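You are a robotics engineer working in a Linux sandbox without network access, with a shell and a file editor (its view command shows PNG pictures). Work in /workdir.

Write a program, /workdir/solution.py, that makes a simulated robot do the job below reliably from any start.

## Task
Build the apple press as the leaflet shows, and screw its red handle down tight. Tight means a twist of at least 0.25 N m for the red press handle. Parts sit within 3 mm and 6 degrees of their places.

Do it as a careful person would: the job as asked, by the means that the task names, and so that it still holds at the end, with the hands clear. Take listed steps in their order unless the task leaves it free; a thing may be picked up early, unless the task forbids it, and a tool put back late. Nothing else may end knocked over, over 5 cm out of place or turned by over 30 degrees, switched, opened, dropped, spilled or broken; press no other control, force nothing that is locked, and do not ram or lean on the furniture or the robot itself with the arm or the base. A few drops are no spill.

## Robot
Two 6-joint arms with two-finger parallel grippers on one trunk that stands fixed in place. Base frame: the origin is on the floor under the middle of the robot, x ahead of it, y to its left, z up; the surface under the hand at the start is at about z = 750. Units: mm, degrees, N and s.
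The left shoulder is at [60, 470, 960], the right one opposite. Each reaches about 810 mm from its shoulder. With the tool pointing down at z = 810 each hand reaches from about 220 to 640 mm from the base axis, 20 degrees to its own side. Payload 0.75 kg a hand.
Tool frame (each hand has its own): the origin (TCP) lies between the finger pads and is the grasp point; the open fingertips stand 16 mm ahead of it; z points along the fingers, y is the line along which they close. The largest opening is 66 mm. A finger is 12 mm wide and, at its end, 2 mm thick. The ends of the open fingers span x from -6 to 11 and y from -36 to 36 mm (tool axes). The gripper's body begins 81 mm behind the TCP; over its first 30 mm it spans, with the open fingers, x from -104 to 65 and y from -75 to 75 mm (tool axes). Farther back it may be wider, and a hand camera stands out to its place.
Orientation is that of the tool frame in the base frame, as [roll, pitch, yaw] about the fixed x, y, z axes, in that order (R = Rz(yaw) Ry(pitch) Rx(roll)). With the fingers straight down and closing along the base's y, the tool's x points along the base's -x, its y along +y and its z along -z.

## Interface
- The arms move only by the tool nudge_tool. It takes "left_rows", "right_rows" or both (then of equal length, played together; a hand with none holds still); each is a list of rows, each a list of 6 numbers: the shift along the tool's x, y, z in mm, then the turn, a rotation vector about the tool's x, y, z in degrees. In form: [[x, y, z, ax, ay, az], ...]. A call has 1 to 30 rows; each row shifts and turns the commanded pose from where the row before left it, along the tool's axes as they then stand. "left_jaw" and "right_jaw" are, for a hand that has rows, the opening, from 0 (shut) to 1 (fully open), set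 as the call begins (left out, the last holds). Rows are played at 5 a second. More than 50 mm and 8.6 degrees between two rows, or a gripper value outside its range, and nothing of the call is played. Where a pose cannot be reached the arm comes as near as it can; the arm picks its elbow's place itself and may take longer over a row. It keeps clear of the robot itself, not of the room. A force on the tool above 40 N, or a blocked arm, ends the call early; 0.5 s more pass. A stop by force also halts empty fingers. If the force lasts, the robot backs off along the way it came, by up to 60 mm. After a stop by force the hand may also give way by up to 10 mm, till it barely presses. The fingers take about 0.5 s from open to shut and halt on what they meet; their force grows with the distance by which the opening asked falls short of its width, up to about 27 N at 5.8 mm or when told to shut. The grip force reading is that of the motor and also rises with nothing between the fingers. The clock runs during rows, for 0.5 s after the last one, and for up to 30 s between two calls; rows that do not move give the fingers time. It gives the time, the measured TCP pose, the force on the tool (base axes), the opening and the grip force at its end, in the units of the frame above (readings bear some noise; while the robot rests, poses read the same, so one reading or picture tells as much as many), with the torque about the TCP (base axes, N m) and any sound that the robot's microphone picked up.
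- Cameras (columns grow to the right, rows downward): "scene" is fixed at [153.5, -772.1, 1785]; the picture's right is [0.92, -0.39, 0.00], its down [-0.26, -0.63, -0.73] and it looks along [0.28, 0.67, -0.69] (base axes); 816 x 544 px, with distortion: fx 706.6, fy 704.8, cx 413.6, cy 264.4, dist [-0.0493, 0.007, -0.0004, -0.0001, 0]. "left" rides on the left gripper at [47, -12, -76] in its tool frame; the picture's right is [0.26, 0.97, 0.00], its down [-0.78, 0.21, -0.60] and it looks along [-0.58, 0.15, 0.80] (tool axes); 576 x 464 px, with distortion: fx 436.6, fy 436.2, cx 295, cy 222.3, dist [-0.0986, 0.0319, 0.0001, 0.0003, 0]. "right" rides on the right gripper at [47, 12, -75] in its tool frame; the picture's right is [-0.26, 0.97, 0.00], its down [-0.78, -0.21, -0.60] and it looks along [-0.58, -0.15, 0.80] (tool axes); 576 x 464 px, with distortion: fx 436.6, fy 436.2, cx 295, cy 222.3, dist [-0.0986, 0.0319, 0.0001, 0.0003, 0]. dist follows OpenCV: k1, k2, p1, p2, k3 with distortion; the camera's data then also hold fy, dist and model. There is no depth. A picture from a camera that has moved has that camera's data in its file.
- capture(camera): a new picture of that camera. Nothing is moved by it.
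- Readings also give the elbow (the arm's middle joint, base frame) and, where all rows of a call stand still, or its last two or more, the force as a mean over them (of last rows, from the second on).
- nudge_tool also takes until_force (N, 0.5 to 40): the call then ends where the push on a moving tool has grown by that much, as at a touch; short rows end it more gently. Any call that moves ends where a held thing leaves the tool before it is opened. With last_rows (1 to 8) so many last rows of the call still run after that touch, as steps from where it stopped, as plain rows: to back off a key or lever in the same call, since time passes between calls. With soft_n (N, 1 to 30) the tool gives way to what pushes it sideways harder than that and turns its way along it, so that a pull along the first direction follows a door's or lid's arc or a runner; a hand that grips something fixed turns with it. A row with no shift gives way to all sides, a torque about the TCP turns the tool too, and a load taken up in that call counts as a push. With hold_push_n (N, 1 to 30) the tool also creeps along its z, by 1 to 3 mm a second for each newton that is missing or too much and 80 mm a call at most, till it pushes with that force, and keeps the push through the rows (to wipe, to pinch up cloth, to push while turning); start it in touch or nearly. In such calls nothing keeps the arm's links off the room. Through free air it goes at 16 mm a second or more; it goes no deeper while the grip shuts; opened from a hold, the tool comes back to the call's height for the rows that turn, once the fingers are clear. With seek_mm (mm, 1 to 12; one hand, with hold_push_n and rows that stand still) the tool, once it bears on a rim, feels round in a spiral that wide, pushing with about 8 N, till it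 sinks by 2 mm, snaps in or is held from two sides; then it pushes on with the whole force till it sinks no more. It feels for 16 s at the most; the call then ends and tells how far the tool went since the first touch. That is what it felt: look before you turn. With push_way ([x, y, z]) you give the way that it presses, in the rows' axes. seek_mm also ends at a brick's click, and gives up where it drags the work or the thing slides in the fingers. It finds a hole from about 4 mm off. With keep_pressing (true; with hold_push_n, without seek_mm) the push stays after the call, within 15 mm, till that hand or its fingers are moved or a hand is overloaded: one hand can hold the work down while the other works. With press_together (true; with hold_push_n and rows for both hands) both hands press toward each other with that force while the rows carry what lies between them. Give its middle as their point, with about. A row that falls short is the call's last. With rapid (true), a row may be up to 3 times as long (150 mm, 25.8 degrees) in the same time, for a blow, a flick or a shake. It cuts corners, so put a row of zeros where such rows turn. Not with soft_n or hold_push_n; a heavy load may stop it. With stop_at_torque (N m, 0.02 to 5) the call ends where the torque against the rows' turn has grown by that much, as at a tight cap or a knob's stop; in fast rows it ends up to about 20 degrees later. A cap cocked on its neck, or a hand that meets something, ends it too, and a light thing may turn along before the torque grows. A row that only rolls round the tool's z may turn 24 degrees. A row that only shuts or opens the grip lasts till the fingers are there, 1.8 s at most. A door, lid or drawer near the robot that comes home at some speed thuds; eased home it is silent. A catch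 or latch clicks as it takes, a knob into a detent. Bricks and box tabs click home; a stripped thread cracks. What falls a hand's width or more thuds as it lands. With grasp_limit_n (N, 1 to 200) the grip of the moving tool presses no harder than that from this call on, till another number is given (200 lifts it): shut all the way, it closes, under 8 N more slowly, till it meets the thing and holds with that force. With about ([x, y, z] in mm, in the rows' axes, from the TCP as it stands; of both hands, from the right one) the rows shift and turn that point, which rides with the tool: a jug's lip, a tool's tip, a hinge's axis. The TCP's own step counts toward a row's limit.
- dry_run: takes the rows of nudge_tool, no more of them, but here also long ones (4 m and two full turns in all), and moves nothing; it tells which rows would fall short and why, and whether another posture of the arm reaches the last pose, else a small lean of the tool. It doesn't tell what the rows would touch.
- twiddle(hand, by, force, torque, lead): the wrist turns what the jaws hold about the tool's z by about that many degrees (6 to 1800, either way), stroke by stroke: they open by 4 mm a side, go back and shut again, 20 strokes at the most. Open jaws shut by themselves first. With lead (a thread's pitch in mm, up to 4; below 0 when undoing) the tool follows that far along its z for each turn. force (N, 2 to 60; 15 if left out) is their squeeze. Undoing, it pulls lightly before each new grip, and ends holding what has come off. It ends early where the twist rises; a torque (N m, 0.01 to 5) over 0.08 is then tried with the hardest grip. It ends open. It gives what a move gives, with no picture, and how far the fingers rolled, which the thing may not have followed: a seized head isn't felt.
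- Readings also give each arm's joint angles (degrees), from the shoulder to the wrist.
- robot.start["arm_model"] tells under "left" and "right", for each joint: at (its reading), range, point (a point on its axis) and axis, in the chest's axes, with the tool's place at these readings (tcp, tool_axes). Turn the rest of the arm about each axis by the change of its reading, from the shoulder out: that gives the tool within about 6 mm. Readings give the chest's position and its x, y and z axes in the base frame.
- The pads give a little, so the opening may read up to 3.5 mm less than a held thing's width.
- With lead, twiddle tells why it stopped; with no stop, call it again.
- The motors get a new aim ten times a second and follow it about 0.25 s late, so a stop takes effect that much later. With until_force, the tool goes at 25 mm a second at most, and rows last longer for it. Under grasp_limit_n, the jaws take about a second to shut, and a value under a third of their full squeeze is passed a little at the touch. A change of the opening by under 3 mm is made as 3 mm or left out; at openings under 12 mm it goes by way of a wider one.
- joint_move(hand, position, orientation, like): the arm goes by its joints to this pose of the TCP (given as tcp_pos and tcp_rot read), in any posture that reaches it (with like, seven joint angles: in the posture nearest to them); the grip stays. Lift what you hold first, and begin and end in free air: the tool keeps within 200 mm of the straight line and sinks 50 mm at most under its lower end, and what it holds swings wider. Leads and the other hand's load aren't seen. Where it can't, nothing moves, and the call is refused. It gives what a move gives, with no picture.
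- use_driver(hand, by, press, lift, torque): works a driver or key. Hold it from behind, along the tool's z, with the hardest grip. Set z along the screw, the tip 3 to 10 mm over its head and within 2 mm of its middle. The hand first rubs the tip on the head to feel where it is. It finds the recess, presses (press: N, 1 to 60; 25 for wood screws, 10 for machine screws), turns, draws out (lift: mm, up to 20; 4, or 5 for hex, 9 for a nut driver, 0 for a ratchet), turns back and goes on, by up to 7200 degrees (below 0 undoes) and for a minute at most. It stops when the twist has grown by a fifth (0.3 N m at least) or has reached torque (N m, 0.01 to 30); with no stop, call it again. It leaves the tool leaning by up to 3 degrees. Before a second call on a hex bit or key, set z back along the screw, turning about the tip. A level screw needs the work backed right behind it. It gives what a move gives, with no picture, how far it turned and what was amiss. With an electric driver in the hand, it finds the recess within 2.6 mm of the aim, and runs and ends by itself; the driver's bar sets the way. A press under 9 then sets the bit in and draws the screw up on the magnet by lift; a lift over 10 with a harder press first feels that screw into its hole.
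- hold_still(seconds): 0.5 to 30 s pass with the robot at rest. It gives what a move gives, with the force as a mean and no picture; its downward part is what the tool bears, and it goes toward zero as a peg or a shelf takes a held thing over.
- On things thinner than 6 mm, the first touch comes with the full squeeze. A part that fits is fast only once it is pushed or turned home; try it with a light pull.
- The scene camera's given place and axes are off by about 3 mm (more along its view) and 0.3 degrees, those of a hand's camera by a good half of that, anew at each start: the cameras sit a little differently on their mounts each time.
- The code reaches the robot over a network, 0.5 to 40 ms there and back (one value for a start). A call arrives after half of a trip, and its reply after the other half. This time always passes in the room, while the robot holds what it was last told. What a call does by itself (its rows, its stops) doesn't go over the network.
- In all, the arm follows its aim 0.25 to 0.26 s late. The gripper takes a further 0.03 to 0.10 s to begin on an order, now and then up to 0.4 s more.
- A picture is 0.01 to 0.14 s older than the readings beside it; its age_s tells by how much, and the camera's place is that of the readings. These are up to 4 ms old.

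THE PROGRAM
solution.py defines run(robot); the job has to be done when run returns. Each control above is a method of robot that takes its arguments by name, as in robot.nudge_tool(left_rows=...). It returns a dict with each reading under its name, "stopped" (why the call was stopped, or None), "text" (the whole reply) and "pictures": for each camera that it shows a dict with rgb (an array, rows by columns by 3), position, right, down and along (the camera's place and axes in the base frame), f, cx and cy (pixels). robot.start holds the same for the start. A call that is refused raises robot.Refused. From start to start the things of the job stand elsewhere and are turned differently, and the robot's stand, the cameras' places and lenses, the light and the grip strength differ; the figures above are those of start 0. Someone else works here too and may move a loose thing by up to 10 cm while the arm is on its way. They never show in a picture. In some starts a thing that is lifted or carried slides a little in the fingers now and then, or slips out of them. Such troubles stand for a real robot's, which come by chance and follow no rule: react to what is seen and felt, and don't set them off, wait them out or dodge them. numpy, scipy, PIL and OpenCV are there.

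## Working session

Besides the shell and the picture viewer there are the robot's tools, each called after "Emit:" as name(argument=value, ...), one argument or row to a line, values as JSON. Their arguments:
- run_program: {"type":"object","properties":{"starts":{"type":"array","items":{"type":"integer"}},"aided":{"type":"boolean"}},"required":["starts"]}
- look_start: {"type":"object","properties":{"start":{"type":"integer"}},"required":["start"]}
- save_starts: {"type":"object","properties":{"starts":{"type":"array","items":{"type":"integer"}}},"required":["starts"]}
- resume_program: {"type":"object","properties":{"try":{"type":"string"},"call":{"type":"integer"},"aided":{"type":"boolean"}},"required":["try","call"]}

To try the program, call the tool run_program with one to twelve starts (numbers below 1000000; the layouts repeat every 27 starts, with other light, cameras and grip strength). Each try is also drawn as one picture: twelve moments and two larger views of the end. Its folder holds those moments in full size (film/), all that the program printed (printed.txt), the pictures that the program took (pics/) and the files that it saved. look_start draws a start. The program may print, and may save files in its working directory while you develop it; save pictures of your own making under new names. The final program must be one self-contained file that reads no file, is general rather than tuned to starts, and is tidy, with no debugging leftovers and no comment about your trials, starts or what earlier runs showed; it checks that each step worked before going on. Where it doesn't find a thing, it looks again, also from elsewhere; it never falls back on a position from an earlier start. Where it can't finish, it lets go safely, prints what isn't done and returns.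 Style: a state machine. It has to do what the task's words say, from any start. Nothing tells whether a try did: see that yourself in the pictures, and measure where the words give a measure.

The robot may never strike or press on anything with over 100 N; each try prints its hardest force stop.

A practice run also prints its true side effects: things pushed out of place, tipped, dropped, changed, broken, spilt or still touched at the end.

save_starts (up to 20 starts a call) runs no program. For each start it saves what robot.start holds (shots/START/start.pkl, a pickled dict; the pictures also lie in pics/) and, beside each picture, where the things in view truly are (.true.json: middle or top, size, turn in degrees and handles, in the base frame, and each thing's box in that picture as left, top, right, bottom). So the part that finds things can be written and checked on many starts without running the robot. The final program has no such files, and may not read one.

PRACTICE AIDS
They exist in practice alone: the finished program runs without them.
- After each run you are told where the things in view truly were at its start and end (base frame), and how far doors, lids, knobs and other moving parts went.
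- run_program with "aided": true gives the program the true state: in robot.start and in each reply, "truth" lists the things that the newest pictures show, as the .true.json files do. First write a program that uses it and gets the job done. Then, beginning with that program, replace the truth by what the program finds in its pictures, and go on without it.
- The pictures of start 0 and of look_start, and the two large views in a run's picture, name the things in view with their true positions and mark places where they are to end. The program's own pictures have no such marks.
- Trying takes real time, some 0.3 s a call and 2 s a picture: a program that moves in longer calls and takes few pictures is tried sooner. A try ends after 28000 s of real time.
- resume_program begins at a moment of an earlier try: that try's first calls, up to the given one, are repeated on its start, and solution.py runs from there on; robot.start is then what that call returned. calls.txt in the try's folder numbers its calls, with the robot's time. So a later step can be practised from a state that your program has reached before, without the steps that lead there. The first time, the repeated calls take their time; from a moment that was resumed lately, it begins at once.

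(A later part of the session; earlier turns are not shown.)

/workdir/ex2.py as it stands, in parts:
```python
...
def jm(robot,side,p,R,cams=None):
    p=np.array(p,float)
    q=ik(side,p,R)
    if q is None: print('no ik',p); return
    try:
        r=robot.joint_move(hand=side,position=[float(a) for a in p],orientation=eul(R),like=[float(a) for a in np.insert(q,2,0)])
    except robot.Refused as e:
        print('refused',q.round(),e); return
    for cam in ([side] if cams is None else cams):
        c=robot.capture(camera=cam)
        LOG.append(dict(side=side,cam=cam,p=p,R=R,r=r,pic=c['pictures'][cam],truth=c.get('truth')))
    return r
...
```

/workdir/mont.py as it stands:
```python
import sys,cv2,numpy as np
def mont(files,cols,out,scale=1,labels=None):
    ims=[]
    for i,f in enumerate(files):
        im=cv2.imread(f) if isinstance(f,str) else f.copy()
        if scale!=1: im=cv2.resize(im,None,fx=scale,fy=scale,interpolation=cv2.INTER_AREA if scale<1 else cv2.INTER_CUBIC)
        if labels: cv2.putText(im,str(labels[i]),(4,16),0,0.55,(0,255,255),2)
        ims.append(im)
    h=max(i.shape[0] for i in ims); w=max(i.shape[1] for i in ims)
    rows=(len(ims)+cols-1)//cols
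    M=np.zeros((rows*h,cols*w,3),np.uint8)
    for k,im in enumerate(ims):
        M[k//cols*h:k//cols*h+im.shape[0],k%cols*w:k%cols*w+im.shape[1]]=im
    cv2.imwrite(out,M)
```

Emit:
run_program(
  starts=[0,2],
)

```text
start 0: the program ran to its end; ended at 236 s after 280 calls; force stops 0; side effects: none; picture: runs/006_start0/film.png
truly, at the start (base frame, mm): steel juice pan middle [638.0, 454.0, 772.0], turned 136.0 degrees; black slotted floor middle [373.0, 553.0, 777.0], turned 38.0 degrees; beech stave middle [363.0, 27.0, 807.0], turned 0.0 degrees; beech stave middle [363.0, -18.0, 807.0], turned 0.0 degrees; beech stave middle [363.0, -63.0, 807.0], turned 0.0 degrees; beech stave middle [363.0, -108.0, 807.0], turned 0.0 degrees; beech stave middle [363.0, -153.0, 807.0], turned 0.0 degrees; beech stave middle [363.0, -198.0, 807.0], turned 0.0 degrees; beech stave middle [418.0, 27.0, 807.0], turned 0.0 degrees; beech stave middle [418.0, -18.0, 807.0], turned 0.0 degrees; beech stave middle [418.0, -63.0, 807.0], turned 0.0 degrees; beech stave middle [418.0, -108.0, 807.0], turned 0.0 degrees; beech stave middle [418.0, -153.0, 807.0], turned 0.0 degrees; beech stave middle [418.0, -198.0, 807.0], turned 0.0 degrees; steel hoop middle [572.0, -34.0, 771.0], turned 60.0 degrees; green press piston middle [508.0, -188.0, 803.0], turned -165.0 degrees
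truly, at the end (base frame, mm): steel juice pan middle [638.0, 454.0, 772.0], turned 136.0 degrees; black slotted floor middle [373.0, 553.0, 777.0], turned 38.0 degrees; beech stave middle [363.0, 27.0, 807.0], turned 0.0 degrees; beech stave middle [363.0, -18.0, 807.0], turned 0.0 degrees; beech stave middle [363.0, -108.0, 807.0], turned 0.0 degrees; beech stave middle [363.0, -198.0, 807.0], turned 0.0 degrees; beech stave middle [418.0, 27.0, 807.0], turned 0.0 degrees; beech stave middle [418.0, -18.0, 807.0], turned 0.0 degrees; beech stave middle [418.0, -63.0, 807.0], turned 0.0 degrees; beech stave middle [418.0, -108.0, 807.0], turned 0.0 degrees; beech stave middle [418.0, -198.0, 807.0], turned 0.0 degrees; steel hoop middle [572.0, -34.0, 771.0], turned 60.0 degrees; green press piston middle [508.0, -188.0, 803.0], turned -165.0 degrees; brass thrust washer middle [314.0, 412.0, 764.0], turned -68.0 degrees; red press handle middle [328.0, 246.0, 777.0], turned 39.0 degrees; green press stand middle [533.0, 180.0, 846.0], turned -90.0 degrees

start 2: the program ran to its end; ended at 233 s after 280 calls; force stops 0; side effects: none; picture: runs/006_start2/film.png
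truly, at the start (base frame, mm): steel juice pan middle [612.0, 459.0, 772.0], turned -108.0 degrees; black slotted floor middle [386.0, 516.0, 777.0], turned 156.0 degrees; beech stave middle [363.0, 28.0, 807.0], turned 0.0 degrees; beech stave middle [363.0, -17.0, 807.0], turned 0.0 degrees; beech stave middle [363.0, -62.0, 807.0], turned 0.0 degrees; beech stave middle [363.0, -107.0, 807.0], turned 0.0 degrees; beech stave middle [363.0, -152.0, 807.0], turned 0.0 degrees; beech stave middle [363.0, -197.0, 807.0], turned 0.0 degrees; beech stave middle [418.0, 28.0, 807.0], turned 0.0 degrees; beech stave middle [418.0, -17.0, 807.0], turned 0.0 degrees; beech stave middle [418.0, -62.0, 807.0], turned 0.0 degrees; beech stave middle [418.0, -107.0, 807.0], turned 0.0 degrees; beech stave middle [418.0, -152.0, 807.0], turned 0.0 degrees; beech stave middle [418.0, -197.0, 807.0], turned 0.0 degrees; steel hoop middle [510.0, -40.0, 771.0], turned 83.0 degrees; green press piston middle [550.0, -190.0, 803.0], turned -153.0 degrees
truly, at the end (base frame, mm): steel juice pan middle [612.0, 459.0, 772.0], turned -108.0 degrees; black slotted floor middle [386.0, 516.0, 777.0], turned 156.0 degrees; beech stave middle [363.0, 28.0, 807.0], turned 0.0 degrees; beech stave middle [363.0, -17.0, 807.0], turned 0.0 degrees; beech stave middle [363.0, -62.0, 807.0], turned 0.0 degrees; beech stave middle [363.0, -107.0, 807.0], turned 0.0 degrees; beech stave middle [363.0, -152.0, 807.0], turned 0.0 degrees; beech stave middle [363.0, -197.0, 807.0], turned 0.0 degrees; beech stave middle [418.0, 28.0, 807.0], turned 0.0 degrees; beech stave middle [418.0, -17.0, 807.0], turned 0.0 degrees; beech stave middle [418.0, -107.0, 807.0], turned 0.0 degrees; beech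 stave middle [418.0, -152.0, 807.0], turned 0.0 degrees; beech stave middle [418.0, -197.0, 807.0], turned 0.0 degrees; steel hoop middle [510.0, -40.0, 771.0], turned 83.0 degrees; green press piston middle [550.0, -190.0, 803.0], turned -153.0 degrees; brass thrust washer middle [419.0, 186.0, 766.0], turned 17.0 degrees
```

```bash
cd /workdir; cat runs/006_start0/printed.txt | head; python3 -c "
from mont import *
import pickle
L,F=pickle.load(open('runs/006_start2/log.pkl','rb'))
print(len(L),[l['cam'][0] for l in L])
mont([l['pic']['rgb'][...,::-1] for l in L[:5]],3,'v/a.png',1.1)
mont([l['pic']['rgb'][...,::-1] for l in L[5:47:2]][:20],5,'v/b.png',0.68)
"
```

```text
63 ['r', 'r', 'r', 'r', 'r', 'l', 'l', 'l', 'l', 'l', 'l', 'l', 'l', 'l', 'l', 'l', 'l', 'l', 'l', 'l', 'l', 'l', 'l', 'l', 'l', 'l', 'l', 'l', 'l', 'l', 'l', 'l', 'l', 'l', 'l', 'l', 'l', 'l', 'l', 'l', 'l', 'l', 'l', 'l', 'l', 'l', 'l', 'r', 'r', 'r', 'r', 'r', 'r', 'r', 'r', 'r', 'r', 'r', 'r', 'r', 'r', 'r', 'r']
```

View /workdir/v/a.png

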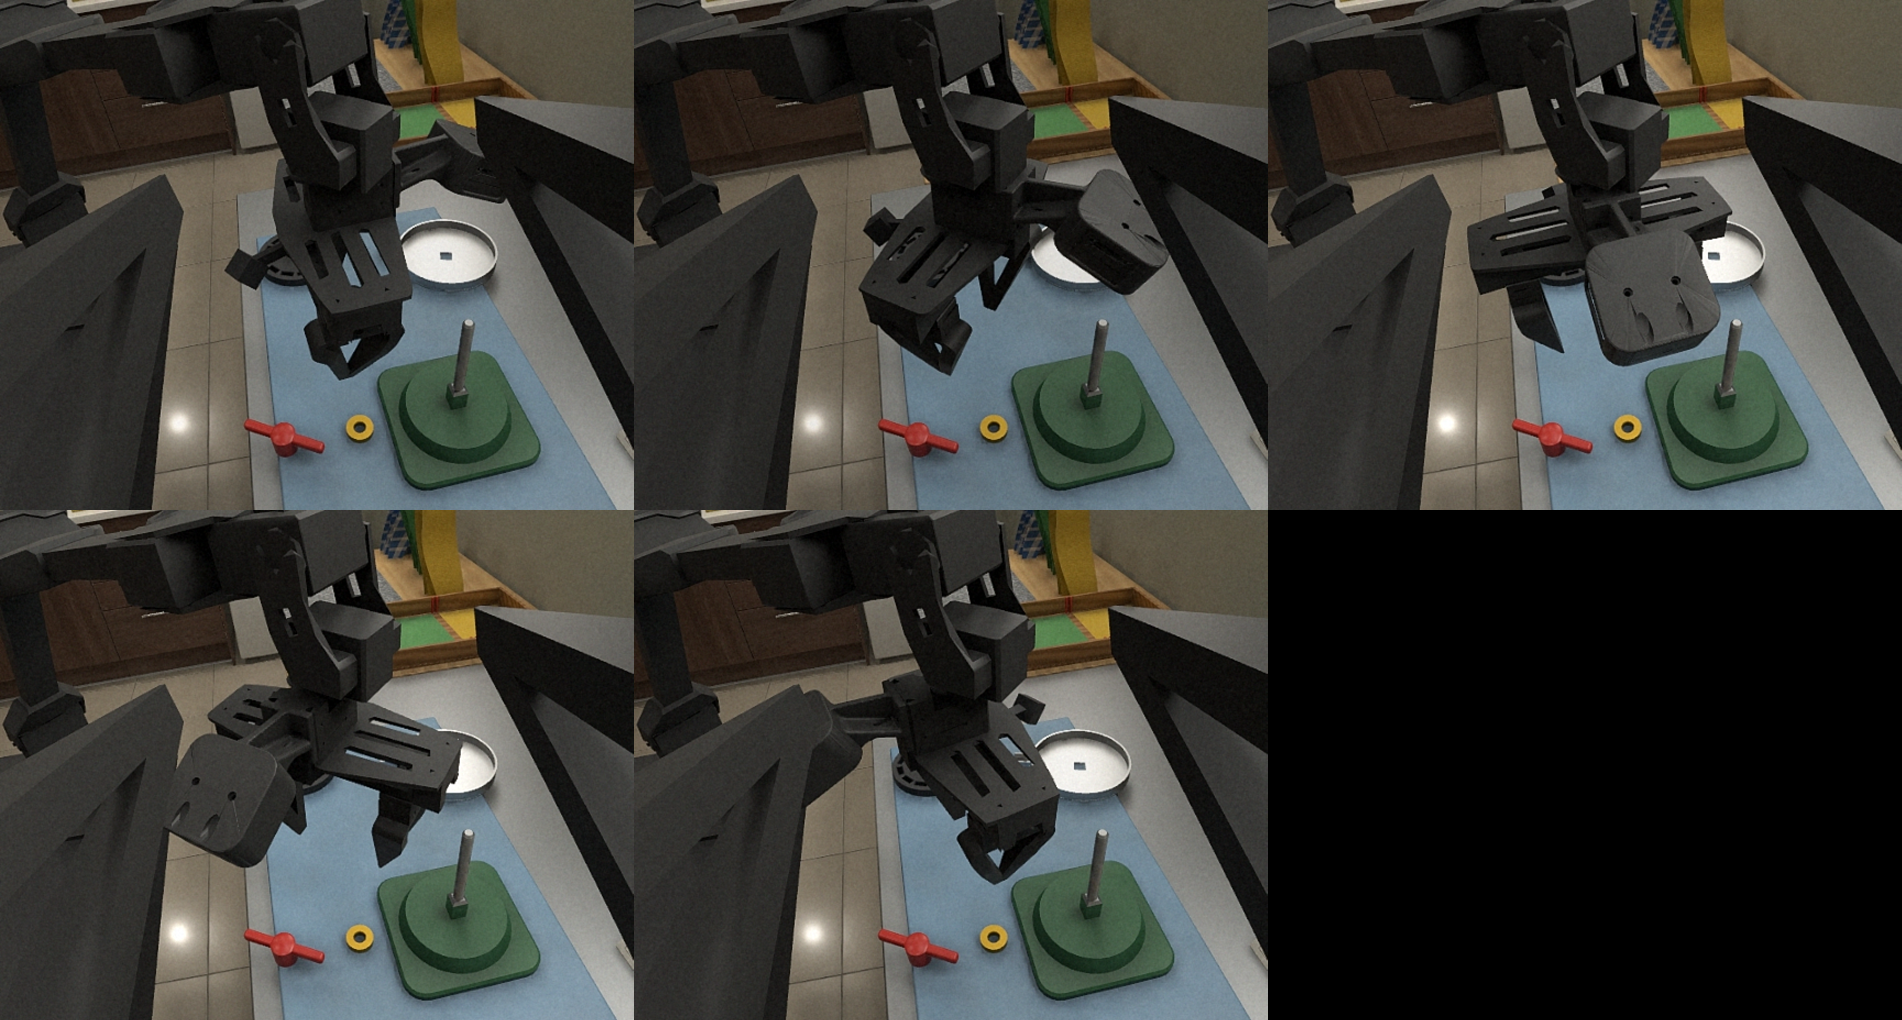

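View /workdir/v/b.png

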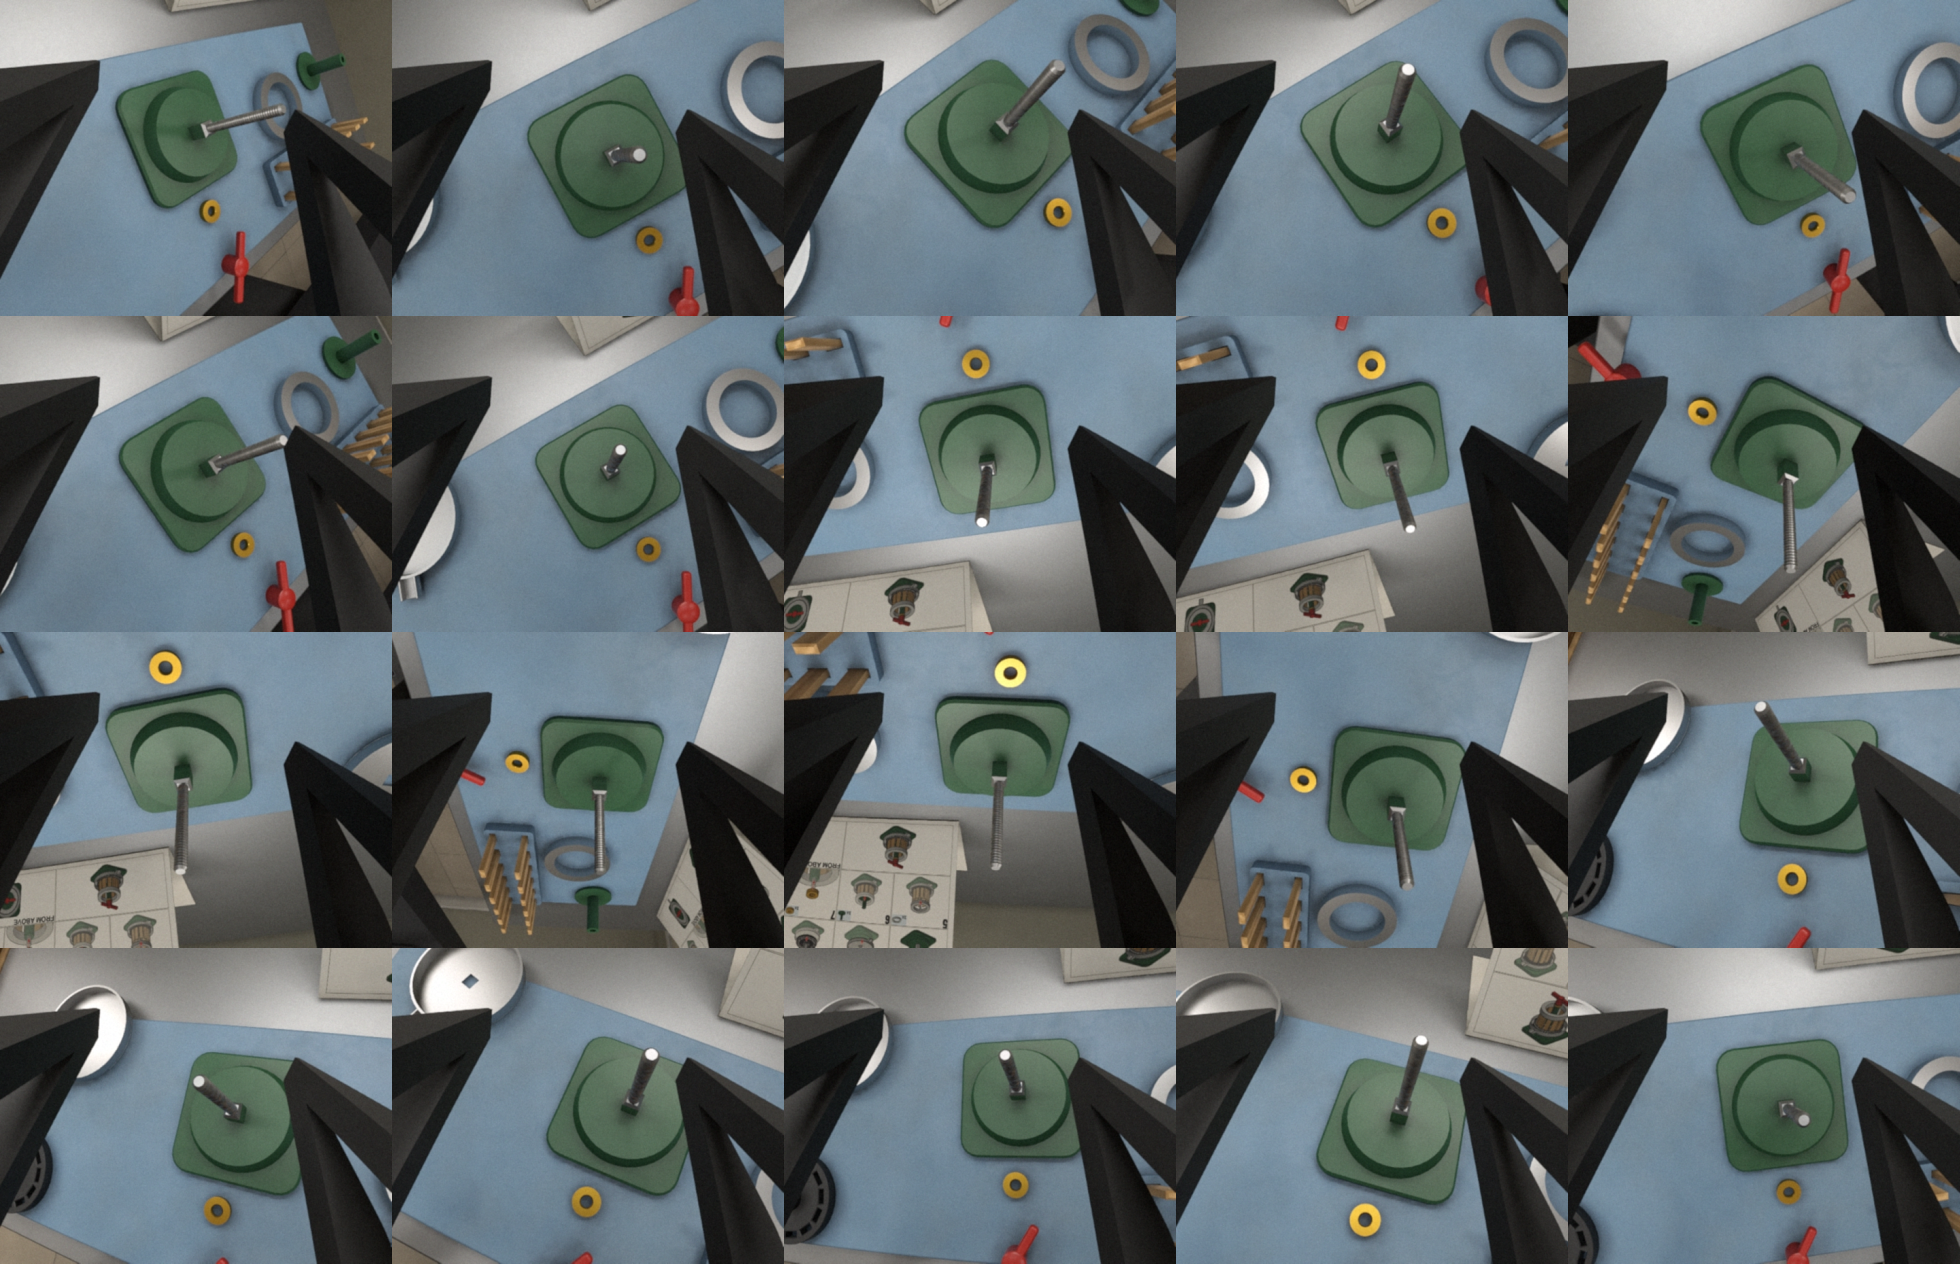

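```bash
cd /workdir; mkdir -p src; cat > src/a_geom.py <<'E'
"""Builds the apple press: pan, slotted floor, twelve staves, hoop, piston, washer, handle."""
import itertools

import cv2
import numpy as np
from scipy.spatial import ConvexHull
from scipy.spatial.transform import Rotation

# ---------------------------------------------------------------- poses (4 x 4, mm and degrees)

UP = np.array([0.0, 0.0, 1.0])
RAD = np.pi / 180


def pose(p=(0, 0, 0), R=None):
    T = np.eye(4)
    T[:3, 3] = p
    if R is not None:
        T[:3, :3] = R
    return T


def shift(x=0.0, y=0.0, z=0.0):
    return pose((x, y, z))


def turn(axis, degrees):
    c, s = np.cos(degrees * RAD), np.sin(degrees * RAD)
    i, j = {'x': (1, 2), 'y': (2, 0), 'z': (0, 1)}[axis]
    T = np.eye(4)
    T[i, i] = T[j, j] = c
    T[i, j], T[j, i] = -s, s
    return T


def inv(T):
    return pose(-T[:3, :3].T @ T[:3, 3], T[:3, :3].T)


def apply(T, points):
    return np.asarray(points) @ T[:3, :3].T + T[:3, 3]


def unit(v):
    return v / np.maximum(np.linalg.norm(v, axis=-1, keepdims=True), 1e-9)


def skew(v):
    return np.array([[0, -v[2], v[1]], [v[2], 0, -v[0]], [-v[1], v[0], 0]])


def small(d):
    """The pose of a twist: three shifts in mm and a rotation vector in degrees."""
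    return pose(d[:3], cv2.Rodrigues(np.array(d[3:], float) * RAD)[0])


def twist(T):
    return np.r_[T[:3, 3], Rotation.from_matrix(T[:3, :3]).as_rotvec(degrees=True)]


def adjoint(T):
    """Carries a small twist from the frame T into T's parent frame."""
    A = np.zeros((6, 6))
    A[:3, :3] = A[3:, 3:] = T[:3, :3]
    A[:3, 3:] = skew(T[:3, 3]) @ T[:3, :3] * RAD
    return A


def blend(A, B, s):
    return A @ small(s * twist(inv(A) @ B))


def wrap(degrees, period=360.0):
    return (degrees + period / 2) % period - period / 2


def yaw_of(T):
    return np.arctan2(T[1, 0] - T[0, 1], T[0, 0] + T[1, 1]) / RAD


def tilt_of(T):
    return np.arccos(np.clip(T[2, 2], -1, 1)) / RAD


# ---------------------------------------------------------------- shapes

def circle(r, z, n=24):
    a = np.arange(n) * 2 * np.pi / n
    return np.c_[r * np.cos(a), r * np.sin(a), np.full(n, float(z))]


def rectangle(w, h, z, corner=0.0):
    if not corner:
        return np.array([[w, h, 0], [-w, h, 0], [-w, -h, 0], [w, -h, 0]]) / 2 + [0, 0, z]
    arc = circle(corner, 0, 16)
    middles = rectangle(w - 2 * corner, h - 2 * corner, z)
    return np.vstack([m + arc[np.arange(4 * k, 4 * k + 5) % 16] for k, m in enumerate(middles)])


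class Shape:
    """A body as convex solids (they hide and obstruct) and the edges that a camera sees."""

    def __init__(self, step=4.0):
        self.step = step
        self.planes, self.first, self.limbs = np.zeros((0, 4)), [], []
        self.points, self.tangents, self.skin = (np.zeros((0, 3)) for _ in range(3))

    def solid(self, *corners):
        corners = np.vstack(corners)
        hull = ConvexHull(corners)
        self.first.append(len(self.planes))
        self.planes = np.vstack([self.planes, np.unique(hull.equations.round(4), axis=0)])
        self.skin = np.vstack([self.skin, corners[hull.vertices]])
        return self

    def line(self, a, b):
        a, b = np.asarray(a, float), np.asarray(b, float)
        n = max(1, round(np.linalg.norm(b - a) / self.step))
        s = (np.arange(n)[:, None] + 0.5) / n
        self.points = np.vstack([self.points, a + s * (b - a)])
        self.tangents = np.vstack([self.tangents, np.tile(unit(b - a), (n, 1))])
        return self

    def loop(self, corners):
        for a, b in zip(corners, np.roll(corners, -1, axis=0)):
            self.line(a, b)
        return self

    def rim(self, r, z):
        points = circle(r, z, max(16, round(2 * np.pi * r / self.step)))
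        self.points = np.vstack([self.points, points])
        self.tangents = np.vstack([self.tangents, unit(np.cross(UP, points))])
        return self

    def prism(self, low, high):
        self.solid(low, high).loop(low).loop(high)
        if len(low) == 4:
            for a, b in zip(low, high):
                self.line(a, b)
        return self

    def drum(self, r, z0, z1, top=None, bore=0.0):
        top = r if top is None else top
        self.rim(r, z0).rim(top, z1).limbs.append((r, z0, top, z1))
        if not bore:
            return self.solid(circle(r, z0), circle(top, z1))
        self.rim(bore, z0).rim(bore, z1)
        rings = [circle(r, z0), circle(top, z1), circle(bore * 1.009, z0), circle(bore * 1.009, z1)]
        for k in range(24):
            self.solid(*[ring[[k - 1, k]] for ring in rings])
        return self

    def outline(self, eye):
        """Points and tangents of all edges, with the limbs of round sides as seen from eye."""
        points, tangents = [self.points], [self.tangents]
        away, azimuth = np.hypot(eye[0], eye[1]), np.arctan2(eye[1], eye[0])
        for r0, z0, r1, z1 in self.limbs:
            r = r0 + (r1 - r0) * (eye[2] - z0) / (z1 - z0)
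            if abs(r) >= away:
                continue
            n = max(2, round((z1 - z0) / self.step))
            s = (np.arange(n)[:, None] + 0.5) / n
            for a in azimuth + np.array([1, -1]) * np.arccos(r / away):
                low = np.array([r0 * np.cos(a), r0 * np.sin(a), z0])
                high = np.array([r1 * np.cos(a), r1 * np.sin(a), z1])
                points.append(low + s * (high - low))
                tangents.append(np.tile(unit(high - low), (n, 1)))
        return np.vstack(points), np.vstack(tangents)

    def distance(self, points):
        heights = points @ self.planes[:, :3].T + self.planes[:, 3]
        return np.maximum.reduceat(heights, self.first, axis=1).min(axis=1)

    def hides(self, eye, points, grow):
        """Which points lie behind the solids, each grown by grow mm, as seen from eye."""
        start = self.planes[:, :3] @ eye + self.planes[:, 3] - grow
        rate = (points - eye) @ self.planes[:, :3].T
        rate[np.abs(rate) < 1e-9] = 1e-9
        at = -start / rate
        enter = np.maximum.reduceat(np.where(rate < 0, at, 0.0), self.first, axis=1)
        leave = np.minimum.reduceat(np.where(rate > 0, at, 1.0), self.first, axis=1)
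        return (np.maximum(enter, 0) < np.minimum(leave, 1)).any(axis=1)
E
cat > src/c_vision.py <<'E'


# ---------------------------------------------------------------- fitting shapes to pictures

class Picture:
    """A camera picture, its edges, and its projection (points in the camera's frame)."""
    BINS = 12

    def __init__(self, data):
        self.rgb = np.ascontiguousarray(data['rgb'])
        self.height, self.width = self.rgb.shape[:2]
        self.focal = np.array([data['f'], data.get('fy', data['f'])])
        self.centre = np.array([data['cx'], data['cy']])
        self.dist = np.array(data.get('dist', np.zeros(5)), float)
        axes = np.array([data['right'], data['down'], data['along']], float).T
        self.told = pose(data['position'], Rotation.from_matrix(axes).as_matrix())
        self.smooth = cv2.GaussianBlur(self.rgb.astype(np.float32), (0, 0), 0.9)
        self.gx = cv2.Sobel(self.smooth, cv2.CV_32F, 1, 0, scale=1 / 8)
        self.gy = cv2.Sobel(self.smooth, cv2.CV_32F, 0, 1, scale=1 / 8)
        xx, yy, xy = (self.gx ** 2).mean(2), (self.gy ** 2).mean(2), (self.gx * self.gy).mean(2)
        strength = np.sqrt((xx + yy + np.hypot(xx - yy, 2 * xy)) / 2)
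        angle = np.arctan2(2 * xy, xx - yy) / 2
        self.faint = max(0.7, 2.3 * float(np.median(strength)))
        nx, ny = 64 * strength * np.cos(angle), 64 * strength * np.sin(angle)
        edges = cv2.Canny(nx.astype(np.int16), ny.astype(np.int16), 64 * self.faint,
                          64 * 1.7 * self.faint, L2gradient=True) > 0
        self.gaps = np.empty((self.BINS, self.height, self.width), np.uint8)
        for b in range(self.BINS):
            alike = edges & (np.abs(wrap(angle / RAD - b * 180 / self.BINS, 180)) < 17)
            gap = cv2.distanceTransform((~alike).astype(np.uint8), cv2.DIST_L2, 5)
            self.gaps[b] = np.minimum(gap * 4, 255)

    def project(self, points):
        x, y = (points[..., :2] / np.maximum(points[..., 2:], 1.0)).T
        k1, k2, p1, p2, k3 = self.dist
        r2 = np.minimum(x * x + y * y, 1.5)
        gain = 1 + r2 * (k1 + r2 * (k2 + r2 * k3))
        u = x * gain + 2 * p1 * x * y + p2 * (r2 + 2 * x * x)
        v = y * gain + 2 * p2 * x * y + p1 * (r2 + 2 * y * y)
        return np.array([u, v]).T * self.focal + self.centre

    def rays(self, pixels):
        K = np.array([[self.focal[0], 0, self.centre[0]], [0, self.focal[1], self.centre[1]], [0, 0, 1]])
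        flat = cv2.undistortPoints(np.array(pixels, float).reshape(-1, 1, 2), K, self.dist)[:, 0]
        return np.c_[flat, np.ones(len(flat))]

    def inside(self, pixels, margin=3):
        return ((pixels >= margin) & (pixels < np.array([self.width, self.height]) - margin - 1)).all(-1)

    @staticmethod
    def sample(image, pixels):
        pixels = pixels.astype(np.float32)
        return cv2.remap(image, pixels[..., 0], pixels[..., 1], cv2.INTER_LINEAR,
                         borderMode=cv2.BORDER_REPLICATE)


class Contour:
    """The visible edges of a shape at the pose T in a picture, and how they move with the pose."""

    def __init__(self, picture, shape, T, others=()):
        eye = inv(T)[:3, 3]
        points, tangents = shape.outline(eye)
        seen = apply(T, points)
        keep = (seen[:, 2] > 15) & picture.inside(picture.project(seen))
        for other, place, grow in [(shape, T, -0.25)] + list(others):
            if keep.any() and other.first:
                back = inv(place)
                keep[keep] = ~other.hides(back[:3, 3], apply(back, seen[keep]), grow)
        self.picture, self.points, self.tangents = picture, points[keep], tangents[keep]
        self.place(T)
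        long = self.length > 0.25 * picture.focal[0] / apply(T, self.points)[:, 2]
        self.points, self.tangents = self.points[long], self.tangents[long]
        self.place(T)

    def __len__(self):
        return len(self.points)

    def place(self, T):
        project, seen = self.picture.project, apply(T, self.points)
        self.pixels = project(seen)
        along = project(seen + self.tangents @ T[:3, :3].T) - self.pixels
        self.length = np.linalg.norm(along, axis=1)
        self.normals = unit(along)[:, ::-1] * [1, -1]
        self.motion = np.empty((len(seen), 2, 6))
        for k, axis in enumerate(np.eye(3)):
            for column, step in ((k, axis), (k + 3, np.cross(axis, self.points) * RAD)):
                self.motion[:, :, column] = 20 * (project(seen + 0.05 * step @ T[:3, :3].T) - self.pixels)
        self.across = np.einsum('ni,nik->nk', self.normals, self.motion)

    def match(self, twists, scale):
        """For each twist of the pose, the share of the contour that lies on a like edge."""
        picture = self.picture
        some = slice(None, None, 1 + len(self) // 220)
        bins = np.round(np.arctan2(self.normals[some, 1], self.normals[some, 0]) / np.pi * picture.BINS)
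        at = self.pixels[some, :, None] + self.motion[some] @ twists.T + 0.5
        u = np.clip(at[:, 0], 0, picture.width - 1).astype(int)
        v = np.clip(at[:, 1], 0, picture.height - 1).astype(int)
        gaps = picture.gaps[bins.astype(int)[:, None] % picture.BINS, v, u]
        return np.exp(-0.5 * (np.arange(256) / 4 / scale) ** 2)[gaps].mean(axis=0)

    def offsets(self, scale):
        """The way to the likeliest edge along each normal (pixels), and its weight."""
        steps = np.arange(-np.ceil(2.5 * scale) - 1, np.ceil(2.5 * scale) + 1.1, 0.5)
        along = self.normals[:, None, ::-1] * [1, -1]
        at = self.pixels[:, None] + steps[:, None] * self.normals[:, None]
        slope = 0
        for aside in (-1.5, 0, 1.5):
            gx, gy = (Picture.sample(g, at + aside * along) for g in (self.picture.gx, self.picture.gy))
            slope = slope + (gx * self.normals[:, None, :1] + gy * self.normals[:, None, 1:]) / 3
        power = np.sqrt((slope ** 2).mean(axis=2))
        left, mid, right = power[:, :-2], power[:, 1:-1], power[:, 2:]
        peak = (mid >= left) & (mid > right)
        where = steps[1:-1] + 0.25 * (right - left) / np.maximum(2 * mid - left - right, 1e-6) * peak
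        clear = mid ** 3 / (mid ** 3 + (1.1 * self.picture.faint) ** 3)
        weight = peak * clear * np.exp(-0.5 * (where / scale) ** 2)
        best = (weight * mid ** 0.3).argmax(axis=1)
        rows = np.arange(len(self))
        return where[rows, best], weight[rows, best]


class Fit:
    """A shape's pose in a picture, refined from a guess under a normal prior about T0."""
    NOISE = 0.5

    def __init__(self, picture, shape, T0, prior, others, guess, scales=(2.5, 1.8, 1.2, 1.0, 1.0)):
        self.T, self.score, self.merit, self.count = guess, 0.0, -1.0, 0
        self.contour = contour = Contour(picture, shape, guess, others)
        if len(contour) < 8:
            return
        stiffness = np.linalg.inv(prior)
        for scale in scales:
            offset, weight = contour.offsets(scale)
            weighted = contour.across.T * weight / self.NOISE ** 2 / max(1.0, weight.sum() / 40)
            self.information, pull = weighted @ contour.across, weighted @ offset
            off = twist(inv(T0) @ self.T)
            step = np.linalg.solve(self.information + stiffness, pull - stiffness @ off)
            self.T = self.T @ small(step)
            contour.place(self.T)
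        self.off = twist(inv(T0) @ self.T)
        self.surprise = self.off @ stiffness @ self.off
        self.weight = contour.offsets(1.0)[1]
        self.score, self.count = self.weight.mean(), len(contour)
        self.merit = self.score - 0.004 * self.surprise


def search(picture, shape, T0, prior, others, rng):
    """The best fit within the prior: annealed sampling on the edge map, then refinement."""
    contour = Contour(picture, shape, T0, others)
    if len(contour) < 8:
        return Fit(picture, shape, T0, prior, others, T0)
    root, stiffness = np.linalg.cholesky(prior), np.linalg.inv(prior)
    metric = contour.across.T @ contour.across / len(contour)
    extents = np.sqrt(np.maximum(np.linalg.eigvalsh(root.T @ metric @ root), 0))
    scale = 1.5
    while np.prod(np.maximum(1, 2.2 * extents / scale)) > 2500:
        scale *= 1.25
    twists = 1.2 * rng.standard_normal((5000, 6)) @ root.T
    twists[0] = 0
    while True:
        merit = contour.match(twists, scale) - 0.004 * ((twists @ stiffness) * twists).sum(axis=1)
        ranked, best = twists[np.argsort(-merit)[:400]], []
        while len(ranked) and len(best) < 12:
            best.append(ranked[0])
            apart = ranked - ranked[0]
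            ranked = ranked[((apart @ metric) * apart).sum(axis=1) > (0.8 * scale) ** 2]
        if scale < 1.2:
            break
        jitter = np.linalg.cholesky(np.linalg.inv(stiffness + metric / (0.45 * scale) ** 2))
        twists = np.repeat(best, 130, axis=0)
        twists += rng.standard_normal(twists.shape) @ jitter.T * (np.arange(len(twists)) % 130 > 0)[:, None]
        scale /= 1.4
    fits = [Fit(picture, shape, T0, prior, others, T0 @ small(d)) for d in best[:4]]
    first = max(fits, key=lambda fit: fit.merit)
    return Fit(picture, shape, T0, prior, others, first.T, (1.5, 1.0, 1.0))
E
cat > devv.py <<'E'
import pickle,json,sys
from mont import mont
for f in ('a_geom','c_vision'): exec(open(f'/workdir/src/{f}.py').read())
np.set_printoptions(suppress=True,precision=2,linewidth=160)
def draw(pic,contours,scale=2,crop=None,gain=1.0):
    im=cv2.resize(np.clip(pic.rgb[...,::-1]*gain,0,255).astype(np.uint8),None,fx=scale,fy=scale,interpolation=cv2.INTER_CUBIC)
    for c in contours:
        if not len(c): continue
        w=c.offsets(1.0)[1]
        for p,ww in zip(c.pixels,w):
            cv2.circle(im,tuple(np.round(((p+0.5)*scale-0.5)*8).astype(int)),9,(0,255,255) if ww>0.4 else (255,0,255),-1,cv2.LINE_AA,3)
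    if crop:
        P=np.vstack([c.pixels for c in contours if len(c)] or [np.array([[200,200]])]); m=((P.min(0)+P.max(0))/2*scale).astype(int)
        x=int(np.clip(m[0]-crop//2,0,im.shape[1]-crop)); y=int(np.clip(m[1]-crop//2,0,im.shape[0]-crop))
        im=im[y:y+crop,x:x+crop]
    return im
def camprior(T,smm,sdeg,omm=1,odeg=0.1):
    A=adjoint(inv(T))
    return A@np.diag([smm**2]*3+[sdeg**2]*3)@A.T+np.diag([omm**2]*3+[odeg**2]*3)
def fitdims(make,d0,views,free,iters=8,prior_px=0.02):
    """views: list of [picture,T,others]; joint fit of dims and poses"""
    d=dict(d0)
    for it in range(iters):
        sh=make(d); H=np.eye(len(free))*prior_px; g=np.zeros(len(free)); back=[]
        pert=[make({**d,k:d[k]+0.01}) for k in free]
        sc=[]
        for v in views:
            pic,T,oth=v[:3]
            c=Contour(pic,sh,T,oth)
            if len(c)<10: back.append(None); continue
            off,w=c.offsets(max(1.0,3.0*0.7**it)); sc.append(c.offsets(1.0)[1].mean())
            eye=inv(T)[:3,3]; P0=sh.outline(eye)[0]
            from scipy.spatial import cKDTree
            Jd=np.zeros((len(c),len(free)))
            for k,s2 in enumerate(pert):
                P1=s2.outline(eye)[0]; dd,ii=cKDTree(P1).query(c.points)
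                Jd[:,k]=((pic.project(apply(T,P1[ii]))-c.pixels)*c.normals).sum(1)/0.01*(dd<0.05)
            A=c.across; Hp=(A.T*w)@A+(v[3] if len(v)>3 else np.eye(6)*0.05); Hi=np.linalg.inv(Hp); B=(A.T*w)@Jd; gp=(A.T*w)@off
            H+=(Jd.T*w)@Jd-B.T@Hi@B; g+=(Jd.T*w)@off-B.T@Hi@gp; back.append((Hi,B,gp))
        s=np.linalg.solve(H,g)
        for k,x in zip(free,s): d[k]+=x
        for v,b in zip(views,back):
            if b: v[1]=v[1]@small(b[0]@(b[2]-b[1]@s))
    print({k:round(d[k],2) for k in free},'score',np.mean(sc).round(3),'sd',np.sqrt(np.diag(np.linalg.inv(H))))
    return d
E
cat > t1.py <<'E'
from devv import *
import time
def stand(d):
    s=Shape(4)
    s.prism(rectangle(d['w'],d['w'],0,d['c']),rectangle(d['w'],d['w'],d['t'],d['c']))
    s.drum(d['r0'],d['t'],d['h'],d['r1'])
    s.prism(rectangle(d['k'],d['k'],d['h']),rectangle(d['k'],d['k'],d['hk']))
    s.drum(d['rs'],d['hk'],d['H']-d['ch'])
    s.rim(d['rt'],d['H'])
    return s
D=dict(w=160,c=25,t=10,r0=62,r1=55,h=30,k=16,hk=55,rs=6,H=168,ch=2,rt=4)
if __name__=='__main__':
  rng=np.random.default_rng(0)
  L,F=pickle.load(open('runs/006_start0/log.pkl','rb'))
  W=shift(533,180,762); ims=[]; views=[]
  for l in L[5:47]:
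    pic=Picture(l['pic']); T0=inv(pic.told)@W
    t=time.time(); f=search(pic,stand(D),T0,camprior(T0,5,3),[],rng)
    print(round(f.score,2),end=' ')
    views.append([pic,f.T,[]])
  print(time.time()-t)
  D=fitdims(stand,D,views,[k for k in D if k!='H'],12)
  mont([draw(v[0],[Contour(v[0],stand(D),v[1])],2,640) for v in views[::8]],3,'v/a.png')
E
python3 t1.py
```

```text
0.56 0.59 0.61 0.53 0.56 0.62 0.62 0.57 0.57 0.56 0.61 0.58 0.64 0.54 0.61 0.61 0.61 0.64 0.59 0.6 0.62 0.61 0.56 0.54 0.56 0.58 0.57 0.62 0.57 0.59 0.58 0.63 0.62 0.65 0.6 0.61 0.56 0.7 0.67 0.56 0.62 0.61 0.07979226112365723
{'w': np.float64(156.83), 'c': np.float64(25.47), 't': np.float64(6.35), 'r0': np.float64(60.82), 'r1': np.float64(55.82), 'h': np.float64(30.94), 'k': np.float64(17.4), 'hk': np.float64(58.61), 'rs': np.float64(5.59), 'ch': np.float64(2.21), 'rt': np.float64(3.75)} score 0.717 sd [0.13 0.1  0.13 0.06 0.05 0.11 0.05 0.13 0.01 0.07 0.02]
```

View /workdir/v/a.png

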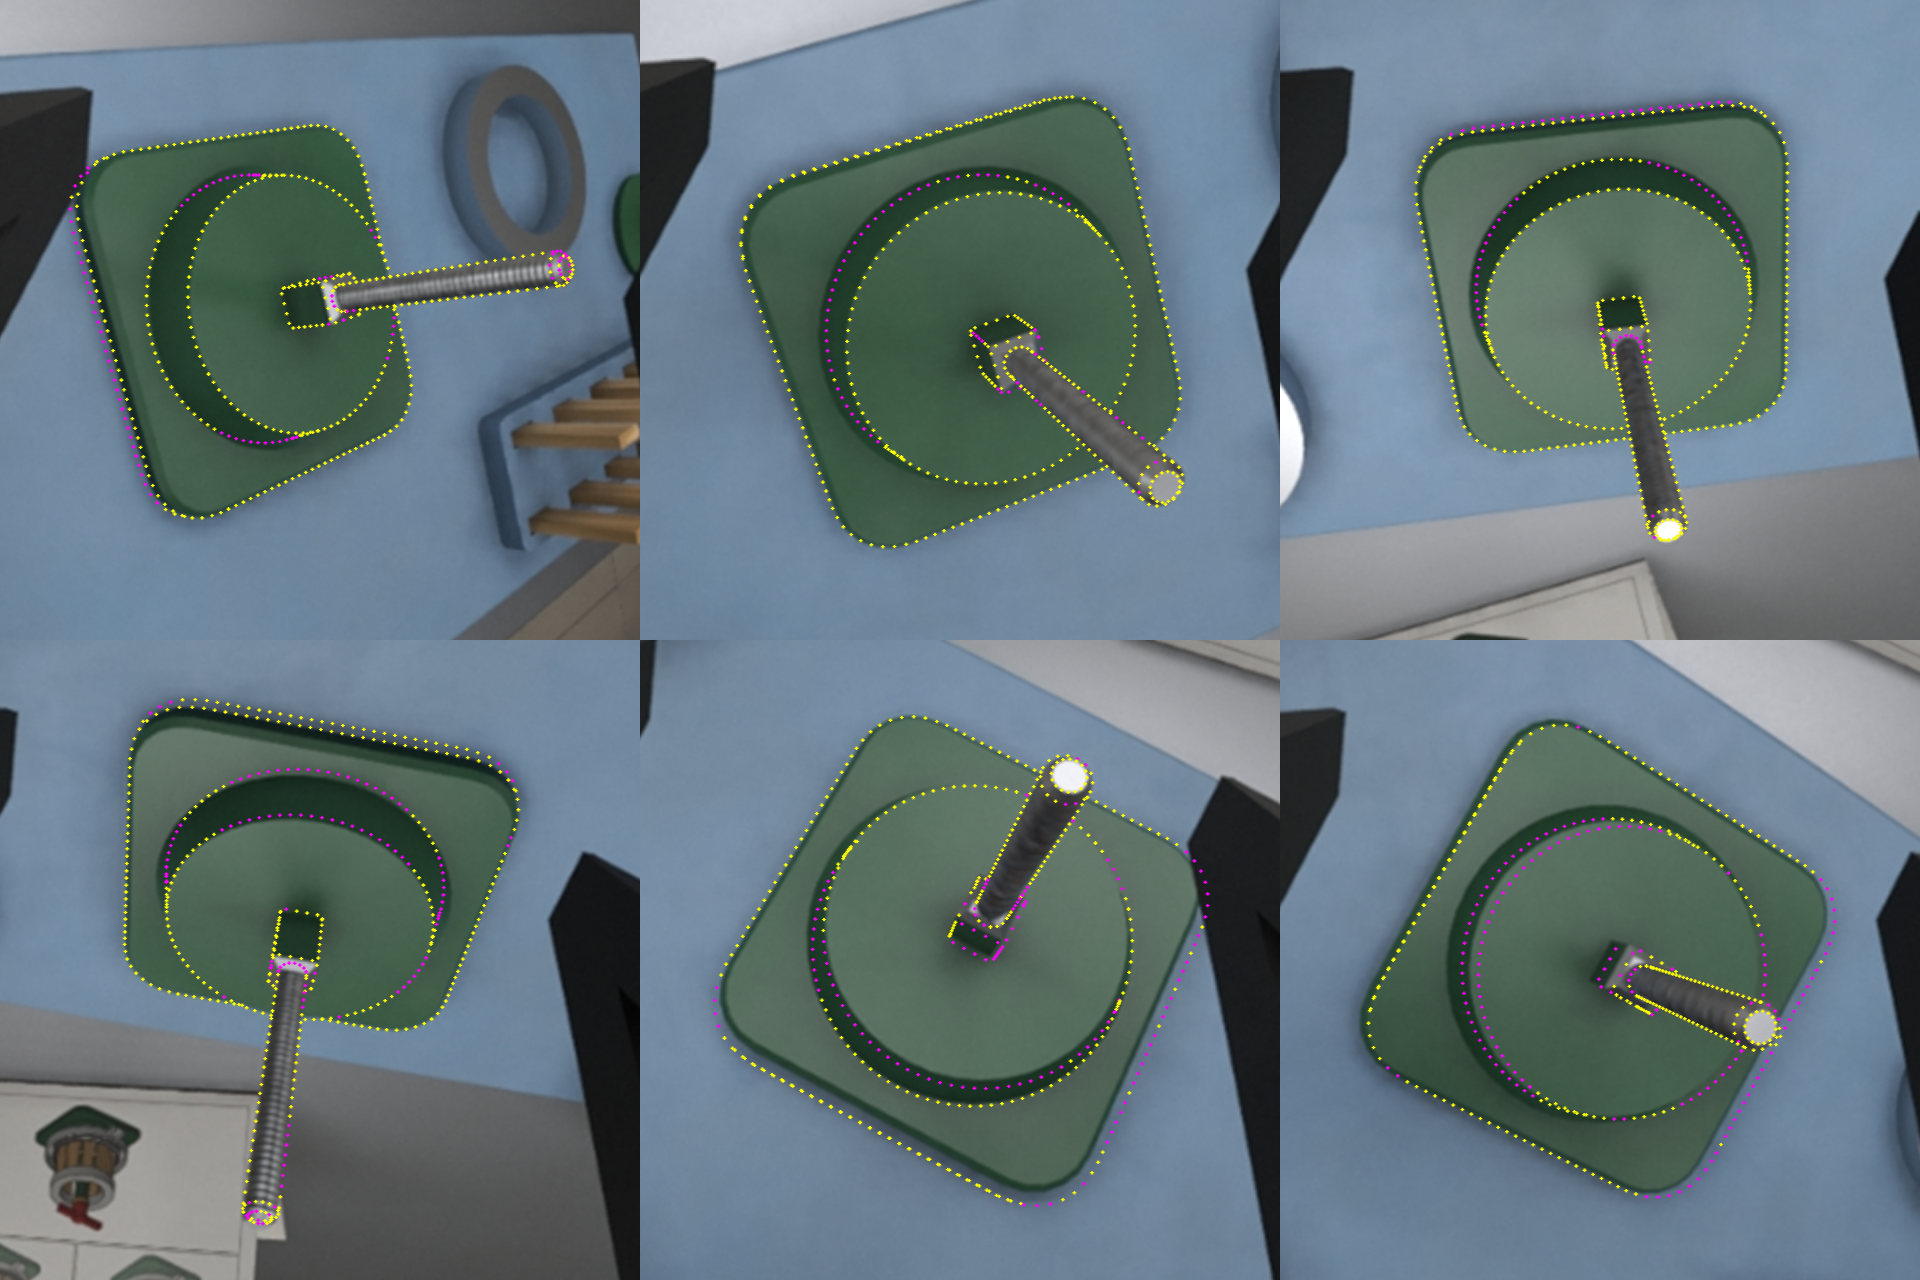

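```bash
cd /workdir; python3 -c "
from devv import *
L,F=pickle.load(open('runs/006_start0/log.pkl','rb'))
a=cv2.imread('runs/005_start0/pics/033_left.png')[20:330,160:420]
b=cv2.imread('runs/005_start0/pics/035_left.png')[0:350,160:440]
c=L[29]['pic']['rgb'][60:400,170:450,::-1]
mont([cv2.convertScaleAbs(x,alpha=1.4) for x in (a,b,c)],3,'v/a.png',2.4)
"
```

```text
(no output)
```

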